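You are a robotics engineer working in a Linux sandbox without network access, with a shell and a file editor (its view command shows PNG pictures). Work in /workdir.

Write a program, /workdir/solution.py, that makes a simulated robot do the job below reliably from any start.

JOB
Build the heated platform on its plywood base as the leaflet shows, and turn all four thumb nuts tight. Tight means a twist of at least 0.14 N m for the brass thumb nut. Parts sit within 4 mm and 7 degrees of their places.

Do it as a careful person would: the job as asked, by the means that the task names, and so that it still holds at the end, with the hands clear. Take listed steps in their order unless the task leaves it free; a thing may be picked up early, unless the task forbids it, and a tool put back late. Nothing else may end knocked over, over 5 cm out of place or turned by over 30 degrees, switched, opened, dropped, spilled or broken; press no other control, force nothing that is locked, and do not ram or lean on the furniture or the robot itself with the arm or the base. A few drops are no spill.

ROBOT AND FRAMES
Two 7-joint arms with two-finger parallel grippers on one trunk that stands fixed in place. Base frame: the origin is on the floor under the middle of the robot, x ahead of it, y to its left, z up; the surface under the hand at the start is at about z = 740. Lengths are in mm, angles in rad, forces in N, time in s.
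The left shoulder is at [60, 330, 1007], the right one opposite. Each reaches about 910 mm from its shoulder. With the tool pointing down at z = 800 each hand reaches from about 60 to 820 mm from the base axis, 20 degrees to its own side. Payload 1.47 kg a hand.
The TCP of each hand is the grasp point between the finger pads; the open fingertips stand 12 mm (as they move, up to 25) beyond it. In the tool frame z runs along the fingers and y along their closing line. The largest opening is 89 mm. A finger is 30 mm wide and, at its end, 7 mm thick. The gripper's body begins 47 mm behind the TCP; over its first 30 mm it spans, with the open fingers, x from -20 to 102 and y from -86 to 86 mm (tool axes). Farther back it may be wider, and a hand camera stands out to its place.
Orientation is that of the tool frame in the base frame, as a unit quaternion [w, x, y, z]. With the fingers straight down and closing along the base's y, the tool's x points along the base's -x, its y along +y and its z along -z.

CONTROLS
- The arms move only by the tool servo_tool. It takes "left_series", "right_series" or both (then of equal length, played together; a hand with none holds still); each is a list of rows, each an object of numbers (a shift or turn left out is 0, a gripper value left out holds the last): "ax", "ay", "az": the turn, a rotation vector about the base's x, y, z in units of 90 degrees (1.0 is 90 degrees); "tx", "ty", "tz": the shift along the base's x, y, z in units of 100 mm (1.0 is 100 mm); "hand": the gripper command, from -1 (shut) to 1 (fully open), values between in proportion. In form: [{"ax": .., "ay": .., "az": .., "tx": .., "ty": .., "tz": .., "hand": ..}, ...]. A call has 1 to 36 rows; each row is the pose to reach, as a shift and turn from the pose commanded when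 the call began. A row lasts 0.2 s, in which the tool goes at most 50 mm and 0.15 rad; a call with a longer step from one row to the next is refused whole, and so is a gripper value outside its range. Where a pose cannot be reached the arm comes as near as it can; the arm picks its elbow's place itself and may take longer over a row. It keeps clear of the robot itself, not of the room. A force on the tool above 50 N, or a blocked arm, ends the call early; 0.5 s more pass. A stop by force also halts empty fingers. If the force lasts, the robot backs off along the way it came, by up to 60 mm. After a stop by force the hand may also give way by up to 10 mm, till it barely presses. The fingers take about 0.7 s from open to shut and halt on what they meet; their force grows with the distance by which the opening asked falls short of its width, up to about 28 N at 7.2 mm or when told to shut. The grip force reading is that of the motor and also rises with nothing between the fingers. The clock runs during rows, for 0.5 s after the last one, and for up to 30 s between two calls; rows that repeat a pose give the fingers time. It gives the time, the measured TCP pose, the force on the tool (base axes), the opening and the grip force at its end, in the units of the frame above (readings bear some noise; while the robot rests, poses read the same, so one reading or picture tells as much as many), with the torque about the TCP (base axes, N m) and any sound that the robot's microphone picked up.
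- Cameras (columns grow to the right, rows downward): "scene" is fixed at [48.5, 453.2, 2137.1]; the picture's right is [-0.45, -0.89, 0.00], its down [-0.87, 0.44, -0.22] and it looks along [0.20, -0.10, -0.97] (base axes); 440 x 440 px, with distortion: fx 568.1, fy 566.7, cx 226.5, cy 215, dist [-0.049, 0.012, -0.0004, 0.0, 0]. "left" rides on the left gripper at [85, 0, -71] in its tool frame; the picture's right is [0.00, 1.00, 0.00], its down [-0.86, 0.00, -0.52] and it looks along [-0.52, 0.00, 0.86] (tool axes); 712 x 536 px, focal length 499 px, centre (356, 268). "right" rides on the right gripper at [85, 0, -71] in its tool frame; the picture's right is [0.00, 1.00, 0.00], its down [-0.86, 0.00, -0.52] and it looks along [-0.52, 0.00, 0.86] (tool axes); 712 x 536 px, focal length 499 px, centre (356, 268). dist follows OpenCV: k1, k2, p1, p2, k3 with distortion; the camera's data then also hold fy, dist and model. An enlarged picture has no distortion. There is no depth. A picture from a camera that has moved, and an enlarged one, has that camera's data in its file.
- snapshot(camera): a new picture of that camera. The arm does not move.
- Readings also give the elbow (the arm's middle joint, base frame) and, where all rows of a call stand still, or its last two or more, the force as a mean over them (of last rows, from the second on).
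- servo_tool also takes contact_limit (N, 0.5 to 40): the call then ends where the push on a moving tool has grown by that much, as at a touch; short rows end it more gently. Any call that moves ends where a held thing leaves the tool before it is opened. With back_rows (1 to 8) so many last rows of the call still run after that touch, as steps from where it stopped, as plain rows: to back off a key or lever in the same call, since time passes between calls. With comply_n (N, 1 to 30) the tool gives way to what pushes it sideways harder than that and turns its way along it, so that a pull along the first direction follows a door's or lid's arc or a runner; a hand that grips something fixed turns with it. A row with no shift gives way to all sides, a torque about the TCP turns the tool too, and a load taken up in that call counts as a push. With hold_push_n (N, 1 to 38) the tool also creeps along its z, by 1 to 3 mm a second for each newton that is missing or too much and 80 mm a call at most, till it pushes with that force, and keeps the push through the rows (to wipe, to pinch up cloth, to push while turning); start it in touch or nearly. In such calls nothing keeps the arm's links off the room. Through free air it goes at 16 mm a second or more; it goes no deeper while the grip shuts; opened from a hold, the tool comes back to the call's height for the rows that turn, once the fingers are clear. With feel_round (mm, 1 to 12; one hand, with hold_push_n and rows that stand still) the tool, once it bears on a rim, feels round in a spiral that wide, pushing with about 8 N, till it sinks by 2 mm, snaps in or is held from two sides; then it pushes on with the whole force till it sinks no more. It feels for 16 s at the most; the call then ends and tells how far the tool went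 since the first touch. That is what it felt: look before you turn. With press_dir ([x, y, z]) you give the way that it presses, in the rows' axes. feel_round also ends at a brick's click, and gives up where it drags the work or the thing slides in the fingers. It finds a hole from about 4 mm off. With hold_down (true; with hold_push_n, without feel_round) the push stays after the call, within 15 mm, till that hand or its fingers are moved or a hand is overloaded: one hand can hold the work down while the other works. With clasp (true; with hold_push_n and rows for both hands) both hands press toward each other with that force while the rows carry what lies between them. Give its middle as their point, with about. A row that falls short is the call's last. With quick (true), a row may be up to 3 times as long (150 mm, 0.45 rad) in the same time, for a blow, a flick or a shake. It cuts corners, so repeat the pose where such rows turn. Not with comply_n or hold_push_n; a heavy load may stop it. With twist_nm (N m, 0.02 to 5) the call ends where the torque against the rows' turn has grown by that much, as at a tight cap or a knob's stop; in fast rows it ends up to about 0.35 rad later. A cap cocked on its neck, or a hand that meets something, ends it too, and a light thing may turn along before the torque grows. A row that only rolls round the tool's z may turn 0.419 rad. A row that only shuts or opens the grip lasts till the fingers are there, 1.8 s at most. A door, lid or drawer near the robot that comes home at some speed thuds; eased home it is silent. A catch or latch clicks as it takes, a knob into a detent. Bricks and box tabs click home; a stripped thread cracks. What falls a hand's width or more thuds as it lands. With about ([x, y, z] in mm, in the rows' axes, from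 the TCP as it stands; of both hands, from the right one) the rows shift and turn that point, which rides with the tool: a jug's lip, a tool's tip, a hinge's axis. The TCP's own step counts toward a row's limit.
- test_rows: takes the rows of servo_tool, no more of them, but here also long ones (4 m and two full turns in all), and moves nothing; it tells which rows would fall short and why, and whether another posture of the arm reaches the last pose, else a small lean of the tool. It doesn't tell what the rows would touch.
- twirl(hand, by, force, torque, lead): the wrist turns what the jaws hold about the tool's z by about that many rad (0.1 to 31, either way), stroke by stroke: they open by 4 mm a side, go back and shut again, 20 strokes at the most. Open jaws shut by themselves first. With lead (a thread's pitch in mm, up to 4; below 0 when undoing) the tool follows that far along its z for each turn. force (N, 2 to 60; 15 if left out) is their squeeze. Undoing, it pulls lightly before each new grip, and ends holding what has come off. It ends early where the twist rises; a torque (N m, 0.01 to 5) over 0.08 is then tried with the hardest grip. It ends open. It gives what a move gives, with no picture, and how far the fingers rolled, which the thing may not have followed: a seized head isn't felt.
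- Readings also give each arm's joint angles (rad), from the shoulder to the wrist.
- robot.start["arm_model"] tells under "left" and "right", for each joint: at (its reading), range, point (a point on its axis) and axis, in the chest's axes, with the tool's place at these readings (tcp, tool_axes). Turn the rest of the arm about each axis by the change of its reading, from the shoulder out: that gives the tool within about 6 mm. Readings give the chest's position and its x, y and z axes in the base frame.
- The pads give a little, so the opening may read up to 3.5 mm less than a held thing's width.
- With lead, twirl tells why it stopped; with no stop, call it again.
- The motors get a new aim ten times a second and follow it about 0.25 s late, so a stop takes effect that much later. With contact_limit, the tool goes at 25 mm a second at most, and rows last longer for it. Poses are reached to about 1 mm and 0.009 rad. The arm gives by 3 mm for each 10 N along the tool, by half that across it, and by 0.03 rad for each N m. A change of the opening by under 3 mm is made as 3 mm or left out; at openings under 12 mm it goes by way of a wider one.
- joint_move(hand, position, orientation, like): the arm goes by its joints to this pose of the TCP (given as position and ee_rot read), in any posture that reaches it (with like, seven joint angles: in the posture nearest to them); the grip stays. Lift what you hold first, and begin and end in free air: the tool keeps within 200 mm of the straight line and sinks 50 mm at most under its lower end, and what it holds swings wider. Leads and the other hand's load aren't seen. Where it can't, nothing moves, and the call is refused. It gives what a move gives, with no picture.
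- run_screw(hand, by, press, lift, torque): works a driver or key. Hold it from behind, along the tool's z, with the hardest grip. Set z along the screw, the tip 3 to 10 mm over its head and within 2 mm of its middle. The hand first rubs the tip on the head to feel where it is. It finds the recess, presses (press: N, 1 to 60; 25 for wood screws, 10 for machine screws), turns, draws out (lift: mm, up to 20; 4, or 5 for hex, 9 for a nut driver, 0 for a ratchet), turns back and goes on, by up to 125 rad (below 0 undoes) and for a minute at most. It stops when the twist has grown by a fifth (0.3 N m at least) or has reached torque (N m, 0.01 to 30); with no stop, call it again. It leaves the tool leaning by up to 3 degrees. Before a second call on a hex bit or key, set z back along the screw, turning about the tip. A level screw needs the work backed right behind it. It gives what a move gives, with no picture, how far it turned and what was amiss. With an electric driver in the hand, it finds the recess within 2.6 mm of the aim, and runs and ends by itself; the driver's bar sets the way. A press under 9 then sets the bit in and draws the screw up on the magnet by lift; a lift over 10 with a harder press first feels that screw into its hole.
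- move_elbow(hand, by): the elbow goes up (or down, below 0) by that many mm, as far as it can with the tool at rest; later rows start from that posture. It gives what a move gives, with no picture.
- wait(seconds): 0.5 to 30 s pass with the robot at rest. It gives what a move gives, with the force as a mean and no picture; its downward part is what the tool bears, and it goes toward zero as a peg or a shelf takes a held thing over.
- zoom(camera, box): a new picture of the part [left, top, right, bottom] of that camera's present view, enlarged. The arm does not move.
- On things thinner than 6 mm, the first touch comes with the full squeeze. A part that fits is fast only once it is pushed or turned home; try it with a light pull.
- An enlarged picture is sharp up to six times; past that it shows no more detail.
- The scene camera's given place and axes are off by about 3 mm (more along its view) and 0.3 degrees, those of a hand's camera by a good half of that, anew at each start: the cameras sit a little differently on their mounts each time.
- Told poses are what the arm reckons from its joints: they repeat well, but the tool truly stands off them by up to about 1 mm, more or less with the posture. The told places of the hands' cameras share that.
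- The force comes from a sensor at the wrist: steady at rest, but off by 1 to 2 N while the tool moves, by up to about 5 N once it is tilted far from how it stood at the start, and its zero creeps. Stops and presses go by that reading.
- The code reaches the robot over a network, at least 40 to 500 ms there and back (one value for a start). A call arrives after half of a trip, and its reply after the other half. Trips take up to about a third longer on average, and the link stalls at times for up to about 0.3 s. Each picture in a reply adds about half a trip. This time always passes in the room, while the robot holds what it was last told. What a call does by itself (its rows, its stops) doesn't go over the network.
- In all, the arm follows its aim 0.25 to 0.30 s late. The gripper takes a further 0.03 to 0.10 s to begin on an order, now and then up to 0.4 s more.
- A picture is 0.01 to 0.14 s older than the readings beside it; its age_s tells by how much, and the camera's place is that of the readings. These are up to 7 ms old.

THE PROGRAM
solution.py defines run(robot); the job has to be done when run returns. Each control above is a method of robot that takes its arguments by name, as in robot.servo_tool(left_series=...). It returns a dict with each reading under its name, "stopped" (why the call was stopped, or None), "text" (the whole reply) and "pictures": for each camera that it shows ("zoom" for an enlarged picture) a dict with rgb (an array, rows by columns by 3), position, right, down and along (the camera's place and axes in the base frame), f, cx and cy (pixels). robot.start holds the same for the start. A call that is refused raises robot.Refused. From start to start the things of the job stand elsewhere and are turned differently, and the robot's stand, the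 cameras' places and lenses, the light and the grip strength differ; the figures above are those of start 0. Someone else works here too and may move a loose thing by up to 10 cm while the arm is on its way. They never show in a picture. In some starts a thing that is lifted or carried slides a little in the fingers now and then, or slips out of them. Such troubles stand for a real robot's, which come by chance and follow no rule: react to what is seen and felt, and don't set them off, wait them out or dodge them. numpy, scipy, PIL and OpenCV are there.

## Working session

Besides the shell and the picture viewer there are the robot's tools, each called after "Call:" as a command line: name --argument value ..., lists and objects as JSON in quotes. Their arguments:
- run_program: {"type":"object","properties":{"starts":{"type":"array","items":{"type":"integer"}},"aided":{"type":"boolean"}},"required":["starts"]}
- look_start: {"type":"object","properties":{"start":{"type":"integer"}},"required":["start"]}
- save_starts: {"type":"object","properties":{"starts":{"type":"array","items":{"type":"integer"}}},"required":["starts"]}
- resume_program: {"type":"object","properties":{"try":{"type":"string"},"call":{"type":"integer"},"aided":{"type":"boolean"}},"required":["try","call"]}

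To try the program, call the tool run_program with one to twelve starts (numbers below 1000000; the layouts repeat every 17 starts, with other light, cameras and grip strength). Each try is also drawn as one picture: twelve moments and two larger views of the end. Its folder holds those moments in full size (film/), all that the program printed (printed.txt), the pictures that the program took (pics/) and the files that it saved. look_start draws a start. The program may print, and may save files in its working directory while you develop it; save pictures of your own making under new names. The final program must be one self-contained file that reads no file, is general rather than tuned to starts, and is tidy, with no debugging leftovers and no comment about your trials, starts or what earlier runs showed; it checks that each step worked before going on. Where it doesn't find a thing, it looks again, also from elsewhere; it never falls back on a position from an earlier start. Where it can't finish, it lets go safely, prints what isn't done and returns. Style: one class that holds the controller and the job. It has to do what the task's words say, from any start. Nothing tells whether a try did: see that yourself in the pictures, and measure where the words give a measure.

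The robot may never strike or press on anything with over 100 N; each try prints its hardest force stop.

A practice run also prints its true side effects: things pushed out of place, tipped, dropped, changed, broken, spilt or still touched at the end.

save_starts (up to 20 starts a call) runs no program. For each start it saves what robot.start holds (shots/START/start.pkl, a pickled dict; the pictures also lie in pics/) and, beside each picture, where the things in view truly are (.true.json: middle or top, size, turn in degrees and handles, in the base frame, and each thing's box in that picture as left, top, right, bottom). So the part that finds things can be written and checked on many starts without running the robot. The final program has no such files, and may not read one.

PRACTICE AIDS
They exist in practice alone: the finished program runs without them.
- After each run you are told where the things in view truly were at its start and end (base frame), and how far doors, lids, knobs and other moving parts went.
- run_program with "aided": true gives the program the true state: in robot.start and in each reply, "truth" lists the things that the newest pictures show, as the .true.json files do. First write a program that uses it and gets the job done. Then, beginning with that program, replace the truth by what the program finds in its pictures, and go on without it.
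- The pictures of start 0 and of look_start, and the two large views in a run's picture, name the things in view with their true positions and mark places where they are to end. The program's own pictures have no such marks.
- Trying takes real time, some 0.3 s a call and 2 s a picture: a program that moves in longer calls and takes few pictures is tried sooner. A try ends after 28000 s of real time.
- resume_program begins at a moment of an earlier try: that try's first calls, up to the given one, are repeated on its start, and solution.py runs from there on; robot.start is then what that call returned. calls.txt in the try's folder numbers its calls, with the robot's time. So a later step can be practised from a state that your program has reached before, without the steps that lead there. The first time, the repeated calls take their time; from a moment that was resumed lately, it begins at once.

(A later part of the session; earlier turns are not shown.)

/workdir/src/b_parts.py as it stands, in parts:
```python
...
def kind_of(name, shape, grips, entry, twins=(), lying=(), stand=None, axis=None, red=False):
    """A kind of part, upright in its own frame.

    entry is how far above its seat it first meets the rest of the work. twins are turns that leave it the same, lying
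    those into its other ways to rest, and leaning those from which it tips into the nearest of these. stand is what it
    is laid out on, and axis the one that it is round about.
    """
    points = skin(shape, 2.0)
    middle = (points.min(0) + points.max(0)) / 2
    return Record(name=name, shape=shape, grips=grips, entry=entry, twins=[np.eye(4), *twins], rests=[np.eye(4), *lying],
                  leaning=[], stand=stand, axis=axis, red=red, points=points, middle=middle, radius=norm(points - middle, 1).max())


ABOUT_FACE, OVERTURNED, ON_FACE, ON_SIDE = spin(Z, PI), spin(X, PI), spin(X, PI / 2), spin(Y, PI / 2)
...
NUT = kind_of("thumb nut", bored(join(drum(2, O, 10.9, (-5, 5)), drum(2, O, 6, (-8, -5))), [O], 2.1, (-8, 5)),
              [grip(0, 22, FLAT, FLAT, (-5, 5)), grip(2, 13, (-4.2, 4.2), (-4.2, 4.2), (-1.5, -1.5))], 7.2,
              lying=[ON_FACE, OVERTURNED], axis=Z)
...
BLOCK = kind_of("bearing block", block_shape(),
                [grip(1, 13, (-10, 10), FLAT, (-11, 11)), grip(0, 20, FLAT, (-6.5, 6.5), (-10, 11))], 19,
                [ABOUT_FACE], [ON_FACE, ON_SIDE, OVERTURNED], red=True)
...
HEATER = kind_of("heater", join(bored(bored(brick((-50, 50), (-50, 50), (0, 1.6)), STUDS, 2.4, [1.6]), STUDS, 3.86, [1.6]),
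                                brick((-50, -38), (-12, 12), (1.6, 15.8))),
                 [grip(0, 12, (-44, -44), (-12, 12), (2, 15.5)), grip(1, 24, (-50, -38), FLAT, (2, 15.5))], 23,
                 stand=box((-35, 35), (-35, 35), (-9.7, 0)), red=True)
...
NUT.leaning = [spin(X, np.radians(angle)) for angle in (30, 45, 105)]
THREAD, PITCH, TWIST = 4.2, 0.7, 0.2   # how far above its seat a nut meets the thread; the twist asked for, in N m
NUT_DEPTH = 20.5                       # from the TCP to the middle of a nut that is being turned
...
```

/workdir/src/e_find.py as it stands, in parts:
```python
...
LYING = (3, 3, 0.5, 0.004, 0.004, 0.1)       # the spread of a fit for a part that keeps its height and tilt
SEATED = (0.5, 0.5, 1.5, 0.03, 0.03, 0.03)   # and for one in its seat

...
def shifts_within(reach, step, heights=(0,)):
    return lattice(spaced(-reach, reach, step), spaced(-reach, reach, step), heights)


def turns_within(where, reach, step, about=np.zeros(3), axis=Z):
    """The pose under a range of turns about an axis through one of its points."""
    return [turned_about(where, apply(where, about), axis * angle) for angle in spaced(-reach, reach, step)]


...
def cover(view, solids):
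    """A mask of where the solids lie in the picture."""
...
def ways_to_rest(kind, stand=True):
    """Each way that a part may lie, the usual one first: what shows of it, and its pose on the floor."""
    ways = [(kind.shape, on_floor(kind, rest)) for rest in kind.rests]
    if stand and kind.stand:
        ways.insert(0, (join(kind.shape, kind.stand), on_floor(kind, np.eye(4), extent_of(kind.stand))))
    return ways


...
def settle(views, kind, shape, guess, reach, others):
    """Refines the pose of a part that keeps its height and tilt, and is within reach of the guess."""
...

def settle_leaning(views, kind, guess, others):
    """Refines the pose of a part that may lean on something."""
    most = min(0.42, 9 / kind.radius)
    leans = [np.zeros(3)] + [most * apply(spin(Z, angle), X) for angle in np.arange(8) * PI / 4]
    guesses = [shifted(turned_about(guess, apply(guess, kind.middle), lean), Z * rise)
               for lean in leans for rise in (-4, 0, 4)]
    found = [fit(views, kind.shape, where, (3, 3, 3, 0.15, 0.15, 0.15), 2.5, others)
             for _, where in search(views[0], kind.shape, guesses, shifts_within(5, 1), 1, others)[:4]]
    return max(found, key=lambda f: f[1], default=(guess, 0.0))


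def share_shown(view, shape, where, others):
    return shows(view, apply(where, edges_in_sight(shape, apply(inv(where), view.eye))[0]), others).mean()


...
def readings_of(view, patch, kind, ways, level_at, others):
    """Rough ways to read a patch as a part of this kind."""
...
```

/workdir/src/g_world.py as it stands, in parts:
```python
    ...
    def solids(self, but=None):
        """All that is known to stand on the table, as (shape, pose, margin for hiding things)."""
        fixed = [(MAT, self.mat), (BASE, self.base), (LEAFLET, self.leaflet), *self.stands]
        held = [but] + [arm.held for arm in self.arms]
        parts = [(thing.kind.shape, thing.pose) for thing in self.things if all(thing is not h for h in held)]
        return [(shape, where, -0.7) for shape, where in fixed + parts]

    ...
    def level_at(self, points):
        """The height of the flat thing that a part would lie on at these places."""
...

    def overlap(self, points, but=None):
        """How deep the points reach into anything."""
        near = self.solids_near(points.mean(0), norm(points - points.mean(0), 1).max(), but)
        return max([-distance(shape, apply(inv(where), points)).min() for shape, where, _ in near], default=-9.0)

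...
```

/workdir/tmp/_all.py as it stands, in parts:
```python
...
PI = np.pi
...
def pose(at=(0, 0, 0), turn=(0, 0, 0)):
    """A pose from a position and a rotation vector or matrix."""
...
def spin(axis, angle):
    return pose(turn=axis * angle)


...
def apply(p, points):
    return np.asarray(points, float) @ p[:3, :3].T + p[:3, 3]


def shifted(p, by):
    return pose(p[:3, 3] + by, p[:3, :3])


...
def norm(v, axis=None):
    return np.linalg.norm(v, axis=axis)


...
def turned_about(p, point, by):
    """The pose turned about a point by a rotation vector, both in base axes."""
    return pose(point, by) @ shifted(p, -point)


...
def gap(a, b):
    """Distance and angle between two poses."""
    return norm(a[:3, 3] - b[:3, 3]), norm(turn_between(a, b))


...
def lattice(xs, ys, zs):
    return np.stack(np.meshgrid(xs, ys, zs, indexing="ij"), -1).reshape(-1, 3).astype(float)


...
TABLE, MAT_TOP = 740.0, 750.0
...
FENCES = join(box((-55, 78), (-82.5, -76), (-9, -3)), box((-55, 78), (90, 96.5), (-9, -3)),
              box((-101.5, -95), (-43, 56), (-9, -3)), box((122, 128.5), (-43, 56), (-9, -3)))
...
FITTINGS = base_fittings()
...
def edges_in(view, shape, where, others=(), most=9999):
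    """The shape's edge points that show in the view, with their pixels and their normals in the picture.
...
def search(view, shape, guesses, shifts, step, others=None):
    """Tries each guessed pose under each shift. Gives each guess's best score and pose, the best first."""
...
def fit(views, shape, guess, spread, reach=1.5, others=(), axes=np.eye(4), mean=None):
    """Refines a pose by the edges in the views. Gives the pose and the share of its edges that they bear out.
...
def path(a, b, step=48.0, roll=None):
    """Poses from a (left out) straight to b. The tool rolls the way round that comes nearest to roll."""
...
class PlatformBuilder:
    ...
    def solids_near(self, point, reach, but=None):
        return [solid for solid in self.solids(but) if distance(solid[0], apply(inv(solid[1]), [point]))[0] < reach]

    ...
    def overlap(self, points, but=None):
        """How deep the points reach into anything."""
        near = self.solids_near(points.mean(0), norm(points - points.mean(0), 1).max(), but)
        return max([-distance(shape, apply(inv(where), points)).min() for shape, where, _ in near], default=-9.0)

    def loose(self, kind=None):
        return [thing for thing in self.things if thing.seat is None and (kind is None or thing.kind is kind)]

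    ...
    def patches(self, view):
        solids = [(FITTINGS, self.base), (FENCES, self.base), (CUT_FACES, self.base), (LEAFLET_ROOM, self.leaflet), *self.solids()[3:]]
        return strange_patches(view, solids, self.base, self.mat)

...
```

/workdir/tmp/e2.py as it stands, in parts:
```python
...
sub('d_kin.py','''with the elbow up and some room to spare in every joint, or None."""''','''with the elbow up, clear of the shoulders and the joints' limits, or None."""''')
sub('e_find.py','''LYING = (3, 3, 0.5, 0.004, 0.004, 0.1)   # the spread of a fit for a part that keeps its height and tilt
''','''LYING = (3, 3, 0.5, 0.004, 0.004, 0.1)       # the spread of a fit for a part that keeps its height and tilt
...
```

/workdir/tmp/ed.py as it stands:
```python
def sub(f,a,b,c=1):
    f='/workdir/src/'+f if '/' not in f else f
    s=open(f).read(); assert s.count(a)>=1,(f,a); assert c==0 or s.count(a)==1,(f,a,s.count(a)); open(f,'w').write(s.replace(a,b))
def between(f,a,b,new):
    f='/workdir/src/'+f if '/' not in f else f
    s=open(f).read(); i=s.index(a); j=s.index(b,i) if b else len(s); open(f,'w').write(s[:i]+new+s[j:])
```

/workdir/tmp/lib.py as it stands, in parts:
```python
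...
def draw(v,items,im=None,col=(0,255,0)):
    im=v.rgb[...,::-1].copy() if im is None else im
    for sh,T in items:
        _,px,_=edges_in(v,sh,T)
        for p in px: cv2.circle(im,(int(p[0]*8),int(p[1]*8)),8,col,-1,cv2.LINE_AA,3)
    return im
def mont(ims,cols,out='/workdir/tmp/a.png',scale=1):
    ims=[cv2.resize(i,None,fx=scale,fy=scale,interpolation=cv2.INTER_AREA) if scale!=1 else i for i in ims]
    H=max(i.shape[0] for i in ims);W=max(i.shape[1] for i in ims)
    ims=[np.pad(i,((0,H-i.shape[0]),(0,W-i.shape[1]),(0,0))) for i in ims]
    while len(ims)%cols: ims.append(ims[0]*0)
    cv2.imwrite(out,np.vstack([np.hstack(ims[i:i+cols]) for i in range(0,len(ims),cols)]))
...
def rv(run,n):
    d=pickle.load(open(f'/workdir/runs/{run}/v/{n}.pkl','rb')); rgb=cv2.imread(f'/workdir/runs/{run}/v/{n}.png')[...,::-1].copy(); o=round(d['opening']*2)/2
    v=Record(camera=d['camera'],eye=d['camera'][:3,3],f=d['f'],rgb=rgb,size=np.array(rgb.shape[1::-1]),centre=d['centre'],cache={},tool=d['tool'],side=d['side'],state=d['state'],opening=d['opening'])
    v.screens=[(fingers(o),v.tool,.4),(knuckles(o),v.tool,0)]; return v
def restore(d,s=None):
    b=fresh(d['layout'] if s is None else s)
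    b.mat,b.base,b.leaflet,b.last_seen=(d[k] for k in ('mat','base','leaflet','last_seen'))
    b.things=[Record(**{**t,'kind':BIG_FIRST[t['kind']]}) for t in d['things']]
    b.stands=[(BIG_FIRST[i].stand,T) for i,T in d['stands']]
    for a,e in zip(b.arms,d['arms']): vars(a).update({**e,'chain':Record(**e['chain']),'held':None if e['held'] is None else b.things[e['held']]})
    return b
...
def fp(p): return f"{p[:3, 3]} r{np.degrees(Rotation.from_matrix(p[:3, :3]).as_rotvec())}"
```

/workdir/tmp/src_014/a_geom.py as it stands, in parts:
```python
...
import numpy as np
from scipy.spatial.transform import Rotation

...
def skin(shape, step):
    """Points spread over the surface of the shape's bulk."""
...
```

```bash
cd /workdir && grep -n -E "slipped" runs/*/log.txt | cut -c1-200; grep -n HUNT runs/01[1-6]*/log.txt | cut -c1-250
```

```text
runs/014_start28/log.txt:380:[302 760s] TROUBLE thumb nut it slipped out of the fingers
runs/014_start33/log.txt:448:[360 871s] TROUBLE thumb nut it slipped out of the fingers
runs/015_start35/log.txt:181:[242 387s] TROUBLE wall it slipped out of the fingers
runs/016_start40/log.txt:276:[218 337s] TROUBLE heater it slipped out of the fingers 
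runs/016_start50/log.txt:76:[61 113s] TROUBLE spacer it slipped out of the fingers 
runs/011_start12/log.txt:13:[23 82s] HUNT ['motor'] -> [] [('motor', '[ 363.38 -111.14  745.24] r[12.83 -3.59 26.14]', np.float64(0.79))] 55s
runs/011_start12/log.txt:19:[27 108s] HUNT ['spacer'] -> [] [('spacer', '[284.7  554.96 760.09] r[-0.01  0.01 -0.  ]', np.float64(0.95))] 5s
runs/011_start18/log.txt:341:[279 506s] HUNT ['clamp bar'] -> [] [('clamp bar', '[422.67 501.89 756.08] r[ -1.15   1.95 -89.92]', np.float64(0.85))] 3s
runs/011_start18/log.txt:407:[330 597s] HUNT ['clamp bar'] -> [] [('clamp bar', '[496.13 -64.48 753.84] r[ -0.    -0.   -89.79]', np.float64(0.8))] 2s
runs/014_start28/log.txt:132:[104 211s] HUNT ['bearing block'] -> [] [('bearing block', '[728.93 517.81 760.81] r[  0.    -0.01 -74.61]', np.float64(0.8))] 4s
runs/014_start28/log.txt:382:[304 764s] HUNT ['thumb nut'] -> [] [('thumb nut', '[562.56 -12.44 757.73] r[-0.  0. -0.]', np.float64(0.86))] 4s
runs/014_start33/log.txt:273:[222 430s] HUNT ['clamp bar'] -> [] [('clamp bar', '[424.54 594.54 754.8 ] r[ -0.02   0.02 -89.48]', np.float64(1.0))] 2s
runs/014_start33/log.txt:450:[362 875s] HUNT ['thumb nut'] -> [] [('thumb nut', '[413.68  -2.01 757.72] r[-0.    0.01  0.  ]', np.float64(0.94))] 4s
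runs/014_start48/log.txt:14:[25 81s] HUNT ['geared roller', 'motor'] -> ['motor'] [('geared roller', '[557.73 176.5  768.26] r[  0.    -0.   -90.19]', np.float64(0.83))] 59s
runs/014_start48/log.txt:301:[304 546s] HUNT ['motor'] -> [] [('motor', '[422.41 -36.66 749.73] r[  0.01   0.   144.87]', np.float64(0.91))] 117s
runs/015_start35/log.txt:134:[129 208s] HUNT ['wall'] -> ['wall'] [] 29s
runs/015_start35/log.txt:170:[234 368s] HUNT ['wall'] -> ['wall', 'bearing block'] [('wall', '[590.05 235.36 771.88] r[  0.97   0.68 -89.82]', np.float64(0.56))] 138s
runs/015_start35/log.txt:212:[362 580s] HUNT ['wall', 'bearing block'] -> [] [('bearing block', '[490.72 641.61 746.46] r[  0.31 127.14 127.2 ]', np.float64(0.86)), ('wall', '[583.43 238.64 772.3 ] r[ -8.86   4.13 -89.41]', np.float64(0.66)), ('wall'
runs/015_start36/log.txt:10:[12 46s] HUNT ['clamp bar'] -> [] [('clamp bar', '[272.16 243.56 754.73] r[-0.02 -0.02 56.63]', np.float64(0.87))] 23s
runs/015_start36/log.txt:219:[174 318s] HUNT ['bearing block'] -> [] [('bearing block', '[305.76 -40.47 760.75] r[  0.01  -0.   -45.18]', np.float64(1.0))] 5s
runs/015_start41/log.txt:402:[322 663s] HUNT ['thumb nut'] -> [] [('thumb nut', '[458.97 -11.24 750.96] r[   0.22 -127.19 -127.17]', np.float64(0.88))] 3s
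runs/015_start50/log.txt:183:[249 377s] HUNT ['wall'] -> [] [('thumb nut', '[521.09 -60.34 746.18] r[33.34 -2.37 -0.51]', np.float64(0.77)), ('wall', '[566.44 736.   762.31] r[-13.45  -1.77   0.24]', np.float64(0.77))] 179s
runs/016_start40/log.txt:278:[221 341s] HUNT ['heater'] -> [] [('heater', '[535.97 441.13 749.95] r[-0.06  0.05 89.45]', np.float64(0.69))] 4s
runs/016_start40/log.txt:324:[323 504s] HUNT ['heater'] -> [] [('heater', '[535.39 445.85 757.38] r[  -0.01   14.18 -179.09]', np.float64(0.75))] 144s
runs/016_start50/log.txt:79:[66 120s] HUNT ['spacer'] -> [] [('spacer', '[385.8  771.87 747.98] r[  22.7  -115.03 -115.04]', np.float64(0.9))] 6s
runs/016_start50/log.txt:405:[313 636s] HUNT ['thumb nut'] -> [] [('thumb nut', '[520.45 -59.26 747.62] r[32.67 -1.15 -0.25]', np.float64(0.82))] 4s
```

```bash
cd /workdir && cat > tmp/t41.py <<'E'
from lib import *
ims=[]
for run,n in (('014_start28',304),('014_start33',362),('015_start35',107),('016_start40',220)):
    ns=[k for k in range(n-2,n+3) if os.path.exists(f'/workdir/runs/{run}/v/{k}.png')]
    v=rv(run,ns[0]); b=restore(v.state); im=v.rgb[...,::-1].copy()
    for p in b.patches(v): cv2.drawContours(im,cv2.findContours(p,0,1)[0],-1,(0,255,0),1)
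    ims.append(im); print(run,ns)
mont(ims,2)
E
cd tmp && OMP_NUM_THREADS=1 python3 t41.py
```

```text
014_start28 [304, 306]
014_start33 [362, 364]
015_start35 [107, 108, 109]
016_start40 [220, 221]
```

View /workdir/tmp/a.png

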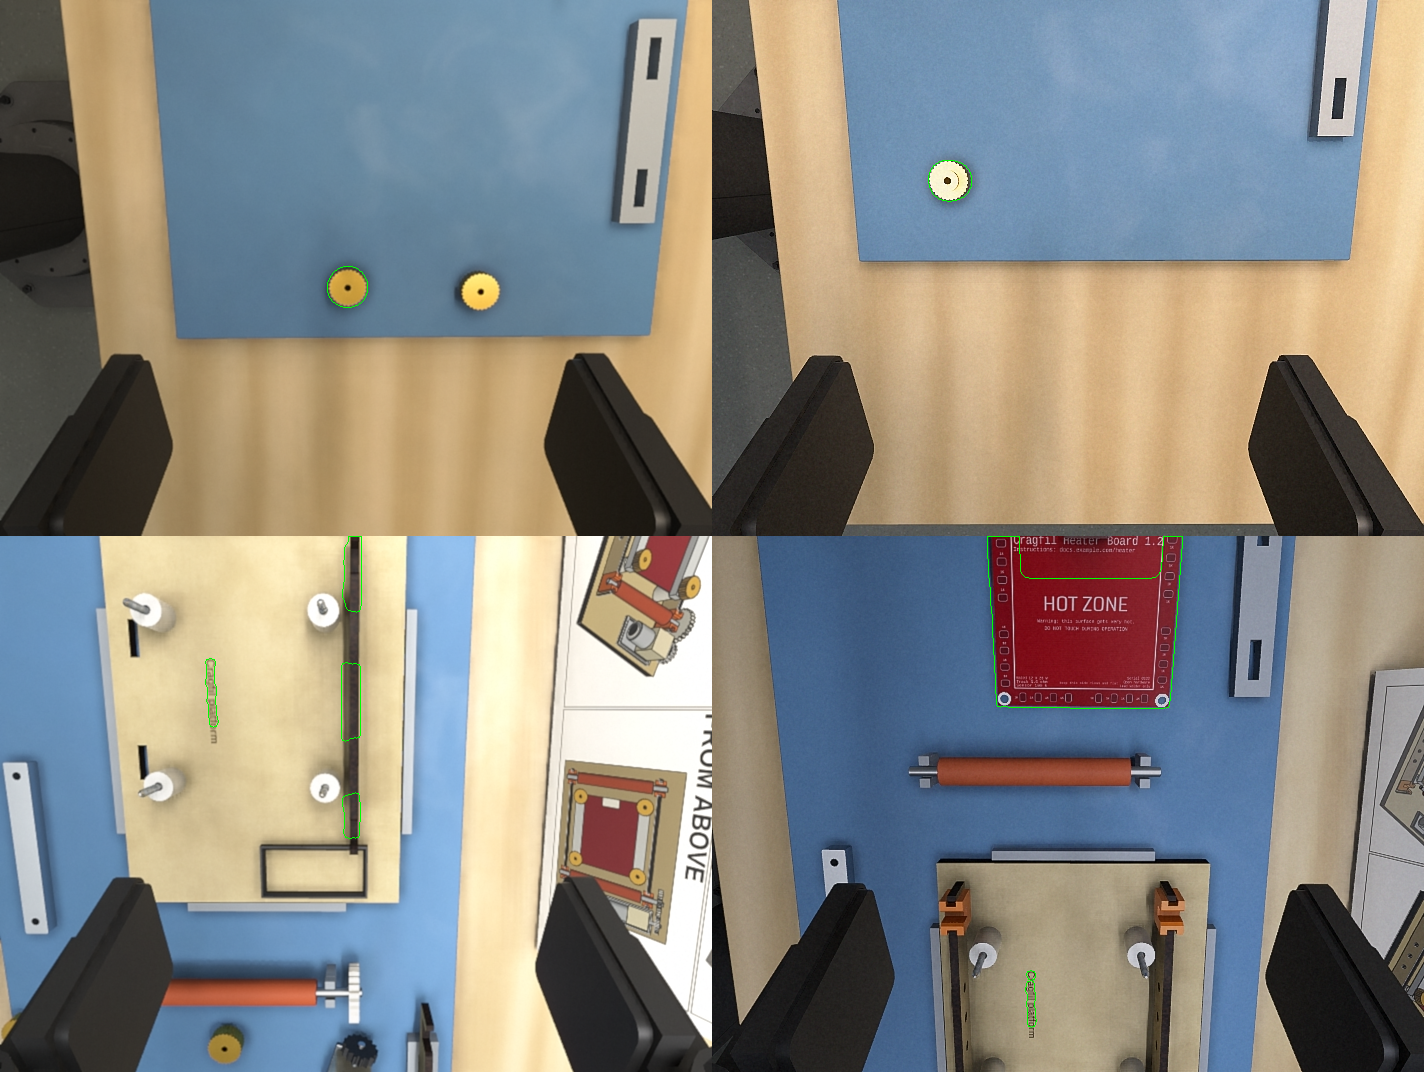

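```bash
cd /workdir && for x in "014_start28 299 302" "014_start33 357 360" "016_start50 58 61" "016_start40 215 218"; do set -- $x; echo $1; W=200 ./lg $1 $2 $3 a; done; cat runs/016_start40/calls.txt | sed -n 216,220p | cut -c1-600; ls runs/016_start40
```

```text
014_start28
[299 756s] l 9r [0.77 1.65 -39.98] {cl7} 3.5s -> [566.8 -15.5 776.5] F [-0.3 -0.9 0.4] o 32.4 0.1 
[300 757s] l 1r [0. 0. 0.] h-1.00 1.2s -> [566.6 -15.3 776.3] F [-0.3 -0.9 0.4] o 22.0 27.7 
[301 758s] l 2r [0. 0. 8.] {cl15} 1.3s -> [566.5 -15.2 784.] F [-0.1 -0.8 -0.1] o 22.0 27.4 
[302 760s] l 12r [10.59 415.64 60.54] 1.8s -> [568.3 55.7 845.4] F [-0.5 -0.8 0.7] o 0.0 21.3 stopped in row 4 the held thing left the tool; 
[302 760s] TROUBLE thumb nut it slipped out of the fingers
014_start33
[357 867s] l 9r [-1.57 0.75 -40.1] {cl7} 3.8s -> [408.4 4. 777.2] F [0. 0. 0.9] o 32.5 0.1 
[358 868s] l 1r [0. 0. 0.] h-1.00 1.3s -> [408.4 4. 777.3] F [0.1 -0.1 0.8] o 22.0 28.0 
[359 869s] l 2r [0. 0. 8.] {cl15} 1.3s -> [408.5 4.1 785.3] F [0.1 -0.1 0.2] o 22.0 28.4 
[360 871s] l 5r [72.9 0.25 59.19] 1.7s -> [479.4 4. 844.5] F [0.1 -0.3 1.] o 0.0 21.3 stopped in row 5 the held thing left the tool; 
[360 871s] TROUBLE thumb nut it slipped out of the fingers
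016_start50
[58 110s] l 9r [1.15 0.47 -39.6] {cl7} 2.6s -> [400.3 729.5 779.4] F [-0.1 0. -0.3] o 26.0 0.0 
[59 111s] l 1r [0. 0. 0.] h-1.00 1.0s -> [400.1 729.5 779.3] F [-0.1 0.1 0.2] o 15.5 28.3 
[60 112s] l 2r [0. 0. 8.] {cl15} 1.0s -> [400. 729.3 787.8] F [0.7 -0.3 0.1] o 15.5 27.7 
[61 113s] l 12r [76.97 -422.21 59.4] 1.7s -> [422.7 609.3 847.4] F [0.4 0.1 0.1] o 0.0 22.3 stopped in row 5 the held thing left the tool; 
[61 113s] TROUBLE spacer it slipped out of the fingers 
016_start40
[215 333s] l 9r [-0.26 -0.05 -39.75] {cl7} 2.8s -> [538.1 543.4 787.9] F [-0.2 0.1 -0.4] o 22.1 0.0 
[216 334s] l 1r [0. 0. 0.] h-1.00 1.1s -> [538.1 543.5 788.1] F [-0.3 0.2 -0.1] o 12.0 27.6 
[217 335s] l 2r [0. 0. 8.] {cl15} 1.0s -> [537.7 543.3 795.8] F [-0.5 0.3 -0.5] o 12.0 27.9 
[218 337s] l 10r [-15.85 -297.27 50.25] 1.6s -> [530. 393.1 846.6] F [-0.6 0.2 0.] o 0.0 21.4 stopped in row 6 the held thing left the tool; 
[218 337s] TROUBLE heater it slipped out of the fingers 
216 334.4 s servo_tool
217 335.4 s servo_tool
218 337.0 s servo_tool
219 341.1 s servo_tool
220 341.2 s snapshot
calls.txt
film
film.png
log.txt
pics
printed.txt
solution.py
st
v
```

```bash
cd /workdir && mkdir -p tmp/src_016 && cp src/*.py tmp/src_016/ && cat > tmp/e1.py <<'E'
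from ed import *
sub('b_parts.py','''    those into its other ways to rest, and leaning those from which it tips into the nearest of these. stand is what it
    is laid out on, and axis the one that it is round about.
''','''    those into its other ways to rest, leaning those from which it tips into the nearest of these, and doubles those
    that leave it looking much the same. stand is what it is laid out on, and axis the one that it is round about.
''')
sub('b_parts.py','''leaning=[], stand=stand, axis=axis, red=red, points=points, middle=middle, radius=norm(points - middle, 1).max())''',
'''leaning=[], doubles=[], stand=stand, axis=axis, red=red, points=points, middle=middle,
                  radius=norm(points - middle, 1).max())''')
sub('b_parts.py','''THREAD, PITCH''','''NUT.doubles = BLOCK.doubles = [OVERTURNED]
HEATER.doubles = [spin(Z, k * PI / 2) for k in (1, 2, 3)]
THREAD, PITCH''')
between('e_find.py','def settle_leaning','def share_shown','''def settle_leaning(view, kind, guess, others):
    """Refines the pose of a part that may lean on something, at any height."""
    levers = np.array([norm(np.delete(kind.points - kind.middle, k, 1), 1).max() for k in range(3)])
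    turns = np.unique(lattice(*np.outer(np.minimum(0.35, 8 / levers), (-1, 0, 1))) * (1 - (0 if kind.axis is None else kind.axis)), axis=0)
    best, step = (guess, 0.0), max(1.0, kind.radius / 45)
    for _ in range(4):
        middle = apply(best[0], kind.middle)
        guesses = [turned_about(best[0], middle, best[0][:3, :3] @ turn) for turn in turns]
        shifts = np.vstack([shifts_within(4 * step, step) + (view.eye - middle) * part for part in (-0.03, 0, 0.03, 0.07)])
        found = [fit([view], kind.shape, where, LEANING, 2.5 * step, others)
                 for _, where in search(view, kind.shape, guesses, shifts, step, others)[:4]]
        before, best = best[1], max([best, *found], key=lambda f: f[1])
        if best[1] < before + 0.02:
            break
    return best


def best_double(view, kind, where, share, others):
    """Of a fitted pose and those that look much like it, the one that explains the most edges."""
    def lowest(p):
        return apply(p, kind.points)[:, 2].min()
    found = [(where, share)]
    for double in kind.doubles:
        level = abs(where[2, 2]) > 0.99
        found.append(settle([view], kind, kind.shape, shifted(where @ double, Z * level * (lowest(where) - lowest(where @ double))), 3, others))
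    return max(found, key=lambda f: len(edges_in(view, kind.shape, f[0], others)[0]) * (f[1] - 0.4))


''')
sub('e_find.py','''SEATED = (0.5, 0.5, 1.5, 0.03, 0.03, 0.03)   # and for one in its seat''','''LEANING = (4, 4, 6, 0.15, 0.15, 0.15)        # for one that may lean
SEATED = (0.5, 0.5, 1.5, 0.03, 0.03, 0.03)   # and for one in its seat''')
E
cd tmp && python3 e1.py && cat > t42.py <<'E'
from lib import *
import time
def near(b,kind,v):
    return [t for t in b.loose(kind)]
ims=[]
for run,ns,kind in (('016_start50',(345,347,373,375,401,403),NUT),('016_start40',(223,229,325),HEATER)):
  for n in ns:
    v=rv(run,n); b=restore(v.state); 
    th=min(b.loose(kind),key=lambda t:gap(t.pose,v.tool)[0]); others=b.solids_near(th.pose[:3,3],kind.radius+60,th)
    t=time.time()
    w,s=settle([v],kind,kind.shape,th.pose,4,others)
    if kind is NUT and n in (345,373,401): 
        rs=readings_of(v,cover(v,[(kind.shape,w)]),kind,ways_to_rest(kind,False),b.level_at,others)
        w,s=max([settle([v],kind,kind.shape,r.pose,r.reach,others) for r in rs],key=lambda f:f[1])
    print(n,'flat',fp(w),round(s,2))
    if kind is HEATER:
        w,s=settle_leaning(v,kind,w,others); print('  lean',fp(w),round(s,2),'ov',b.overlap(apply(w,kind.points[::2]),th))
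    for d in [np.eye(4)]+kind.doubles:
        p,q=settle([v],kind,kind.shape,w@d,3,others); N=len(edges_in(v,kind.shape,p,others)[0]); print('     ',N,round(q,2),round(N*(q-.4)))
    w,s=best_double(v,kind,w,s,others); print('  dbl',fp(w),round(s,2),'ov',b.overlap(apply(w,kind.points[::2]),th),round(time.time()-t,1))
    ims.append(draw(v,[(kind.shape,w)]))
mont(ims,3,scale=0.6)
E
OMP_NUM_THREADS=1 timeout 500 python3 t42.py
```

```text
345 flat [407.435   6.247 760.88 ] r[  1.102 126.771 126.787] 0.63
      110 0.61 23
      172 0.83 73
  dbl [407.44    6.322 760.926] r[  -0.945 -126.846  126.855] 0.83 ov -0.41662351469187797 0.5
347 flat [407.471   6.106 760.892] r[-23.359 115.366 111.957] 0.74
      110 0.7 33
      173 0.88 84
  dbl [407.487   6.057 760.97 ] r[  24.571  112.537 -115.645] 0.88 ov -0.23093441491050726 0.3
373 flat [523.264   6.778 760.862] r[   0.854 -126.895 -126.889] 0.66
      111 0.64 27
      173 0.79 67
  dbl [523.282   6.925 760.979] r[  -0.139  127.205 -127.228] 0.79 ov -0.46831197047174555 0.4
375 flat [523.4     6.503 760.96 ] r[-22.765 114.798 112.095] 0.71
      110 0.67 30
      173 0.9 86
  dbl [523.508   6.611 761.085] r[  23.591  112.846 -114.621] 0.9 ov -0.3836578447692318 0.2
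401 flat [542.774   4.008 760.647] r[43.067 99.719 99.699] 0.68
      110 0.69 32
      172 0.85 78
  dbl [543.02    4.099 760.753] r[ -41.22  -101.282  101.324] 0.85 ov -0.24151234331679916 0.4
403 flat [542.841   4.14  761.233] r[ 18.273 102.191  84.212] 0.7
      111 0.7 34
      174 0.9 86
  dbl [542.848   4.143 761.279] r[-65.755 -96.536 117.181] 0.9 ov -0.568974457109789 0.2
223 flat [534.502 441.356 750.037] r[-0.016  0.077 89.583] 0.49
  lean [537.105 441.226 747.827] r[-5.063  3.783 89.522] 0.72 ov 4.997817009275991
      304 0.72 98
      323 0.53 42
      249 0.7 74
      313 0.55 47
  dbl [537.105 441.226 747.827] r[-5.063  3.783 89.522] 0.72 ov 4.997817009275991 1.4
229 flat [534.501 444.939 749.981] r[ 0.002  0.048 91.085] 0.42
  lean [536.286 449.186 752.73 ] r[  7.938 -16.765  91.742] 0.74 ov 4.989933170318977
      101 0.69 30
      128 0.27 -17
      31 0.84 14
      128 0.43 4
  dbl [536.286 449.186 752.73 ] r[  7.938 -16.765  91.742] 0.74 ov 4.989933170318977 0.7
325 flat [535.091 445.583 757.696] r[   0.007   14.205 -179.047] 0.76
  lean [535.099 445.548 757.753] r[   0.072   14.179 -179.062] 0.77 ov -0.06256058385281449
      461 0.76 167
      433 0.92 225
      487 0.75 170
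      498 0.77 186
  dbl [535.114 445.557 757.759] r[  7.125   7.069 -89.418] 0.92 ov -0.08479365023242735 1.1
```

View /workdir/tmp/a.png

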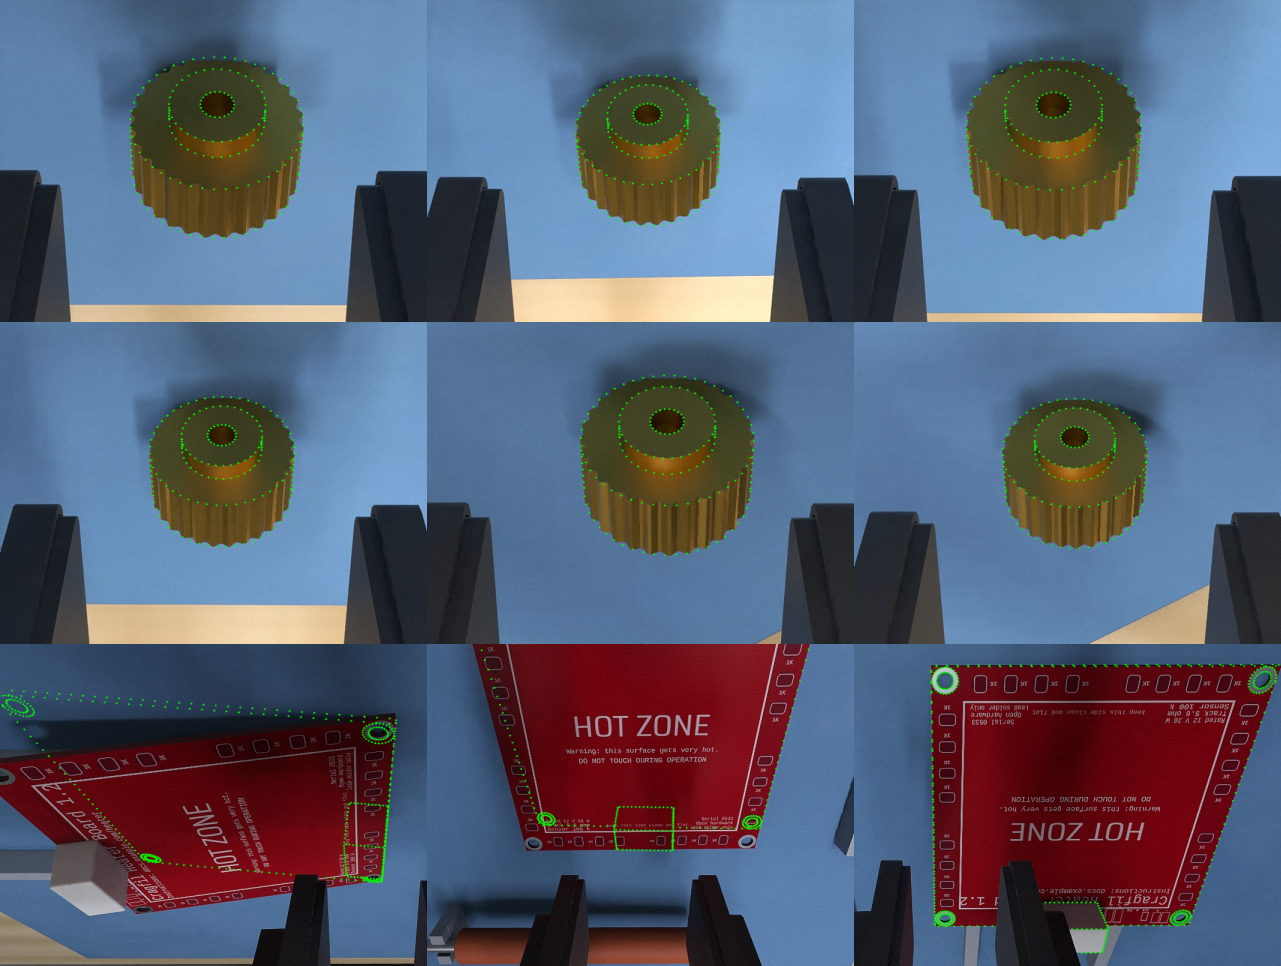

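```bash
cd /workdir && cat > tmp/e2.py <<'E'
from ed import *
between('e_find.py','def settle_leaning','def share_shown','''def weight_of(view, kind, found, others):
    """How many more edge points a fitted pose explains than chance would."""
    return len(edges_in(view, kind.shape, found[0], others)[0]) * (found[1] - 0.4)


def best_double(view, kind, found, others):
    """Of a fitted pose and those that look much like it, the one that explains the most."""
    where, rivals = found[0], []
    for double in kind.doubles:
        rise = np.diff([apply(p, kind.points)[:, 2].min() for p in (where @ double, where)]) * (abs(where[2, 2]) > 0.99)
        rivals.append(settle([view], kind, kind.shape, shifted(where @ double, rise * Z), 3, others))
    return max([found, *rivals], key=lambda f: weight_of(view, kind, f, others))


def laid(kind, where, eye, height_at):
    """The pose, along the same sight line, in which a part that lies about so would rest on what is under it."""
    for _ in range(3):
        points, middle = apply(where, kind.points[::3]), apply(where, kind.middle)
        levers = np.c_[np.ones(len(points)), (points - middle)[:, :2]]
        rise, slope_x, slope_y = linprog(X, -levers, points[:, 2] - height_at(points), bounds=[(-99, 99), (-0.3, 0.3), (-0.3, 0.3)]).x
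        where = shifted(turned_about(where, middle, (slope_y, -slope_x, 0)), (eye - middle) * rise / (eye - middle)[2])
    return where


def settle_leaning(view, kind, guess, others, height_at):
    """Refines the pose of a part that may lean on something. It begins with the ways in which it could rest there."""
    levers = np.array([norm(np.delete(kind.points - kind.middle, k, 1), 1).max() for k in range(3)])
    free = 1 if kind.axis is None else 1 - kind.axis
    turns = np.unique(lattice(*np.outer(np.minimum(0.3, 6 / levers) * free, (-1, 0, 1))), axis=0)
    best, most, step = (guess, 0.0), 0, max(1.0, kind.radius / 45)
    starts = [guess] + [laid(kind, shifted(guess, by), view.eye, height_at) for by in shifts_within(4 * step, 4 * step)]
    guesses = [p for start in starts for p in turns_within(start, 4 / kind.radius, 2 / kind.radius, kind.middle)]
    for reach in (7, 4, 4, 4):
        sight = view.eye - apply(best[0], kind.middle)
        shifts = np.vstack([shifts_within(reach * step, step) + sight * part for part in (-0.025, 0, 0.025)])
        fits = [fit([view], kind.shape, where, LEANING, 2.5 * step, others)
                for _, where in search(view, kind.shape, guesses, shifts, step, others)[:5]]
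        best = best_double(view, kind, max([best, *fits], key=lambda f: weight_of(view, kind, f, others)), others)
        before, most = most, weight_of(view, kind, best, others)
        if most < 1.04 * before:
            break
        guesses = [turned_about(best[0], apply(best[0], kind.middle), best[0][:3, :3] @ turn) for turn in turns]
    return best


''')
sub('a_geom.py','from scipy.spatial','from scipy.optimize import linprog\nfrom scipy.spatial')
sub('g_world.py','''    def overlap(self''','''    def relief(self, point, reach, but=None):
        """A function that gives the height of all that stands near a point."""
        cells = np.full((int(2 * reach / 2.5) + 1,) * 2, TABLE, np.float32)
        def cell(points):
            return tuple(np.clip((points - point + reach)[:, :2].T / 2.5, 0, len(cells) - 1).astype(int))
        for shape, where, *_ in [(FITTINGS, self.base), (FENCES, self.base), *self.solids(but)[3:]]:
            points = apply(where, skin(shape, 2.0))
            np.maximum.at(cells, cell(points), points[:, 2])
        return lambda points: np.maximum(cells[cell(points)], self.level_at(points))

    def overlap(self''')
E
cd tmp && python3 e2.py && cat > t43.py <<'E'
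from lib import *
import time
ims=[]
for run,ns,kind in (('016_start40',(220,221,223,229,325),HEATER),):
  for n in ns:
    v=rv(run,n); b=restore(rv(run,max(n,223)).state); 
    th=min(b.loose(kind),key=lambda t:gap(t.pose,v.tool)[0]); others=b.solids_near(th.pose[:3,3],kind.radius+60,th)
    t=time.time()
    w,s=settle([v],kind,kind.shape,th.pose,4,others)
    print(n,'flat',fp(w),round(s,2))
    b.things=[x for x in b.things if x is not th]
    h=b.relief(w[:3,3],kind.radius+30)
    print('  laid',fp(laid(kind,w,v.eye,h)))
    w,s=settle_leaning(v,kind,w,others,h); print('  lean',fp(w),round(s,2),'ov',b.overlap(apply(w,kind.points[::2]),th),round(time.time()-t,1))
    ims.append(draw(v,[(kind.shape,w)]))
mont(ims,3,scale=0.6)
E
OMP_NUM_THREADS=1 timeout 500 python3 t43.py
```

```text
220 flat [535.973 441.248 749.997] r[-0.06   0.059 89.429] 0.82
  laid [535.782 441.224 756.558] r[ 6.083 -6.163 89.278]
  lean [536.212 441.248 751.833] r[ 2.898  2.712 89.437] 0.81 ov 3.8223388811315537 2.4
221 flat [535.951 441.125 750.075] r[-0.096  0.086 89.451] 0.78
  laid [535.763 441.122 756.558] r[ 6.085 -6.162 89.3  ]
  lean [535.963 441.109 750.57 ] r[ 0.289  0.65  89.455] 0.77 ov 0.937064458461986 1.4
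223 flat [534.502 441.356 750.037] r[-0.016  0.077 89.583] 0.49
  laid [546.341 438.946 756.373] r[ 5.945 -5.988 89.442]
  lean [535.349 441.098 757.454] r[  6.535   6.732 -90.288] 0.91 ov -0.22344056595261463 1.3
229 flat [534.501 444.939 749.981] r[ 0.002  0.048 91.085] 0.42
  laid [534.356 448.098 757.175] r[ 6.762 -6.656 90.904]
  lean [535.115 445.357 757.696] r[ 6.151 -8.058 90.12 ] 0.7 ov 0.9891337790053285 1.1
325 flat [535.091 445.583 757.696] r[   0.007   14.205 -179.047] 0.76
  laid [534.642 446.463 756.583] r[  -0.025   13.344 -179.115]
  lean [535.114 445.557 757.759] r[  7.126   7.069 -89.418] 0.92 ov -0.08365034582664066 1.5
```

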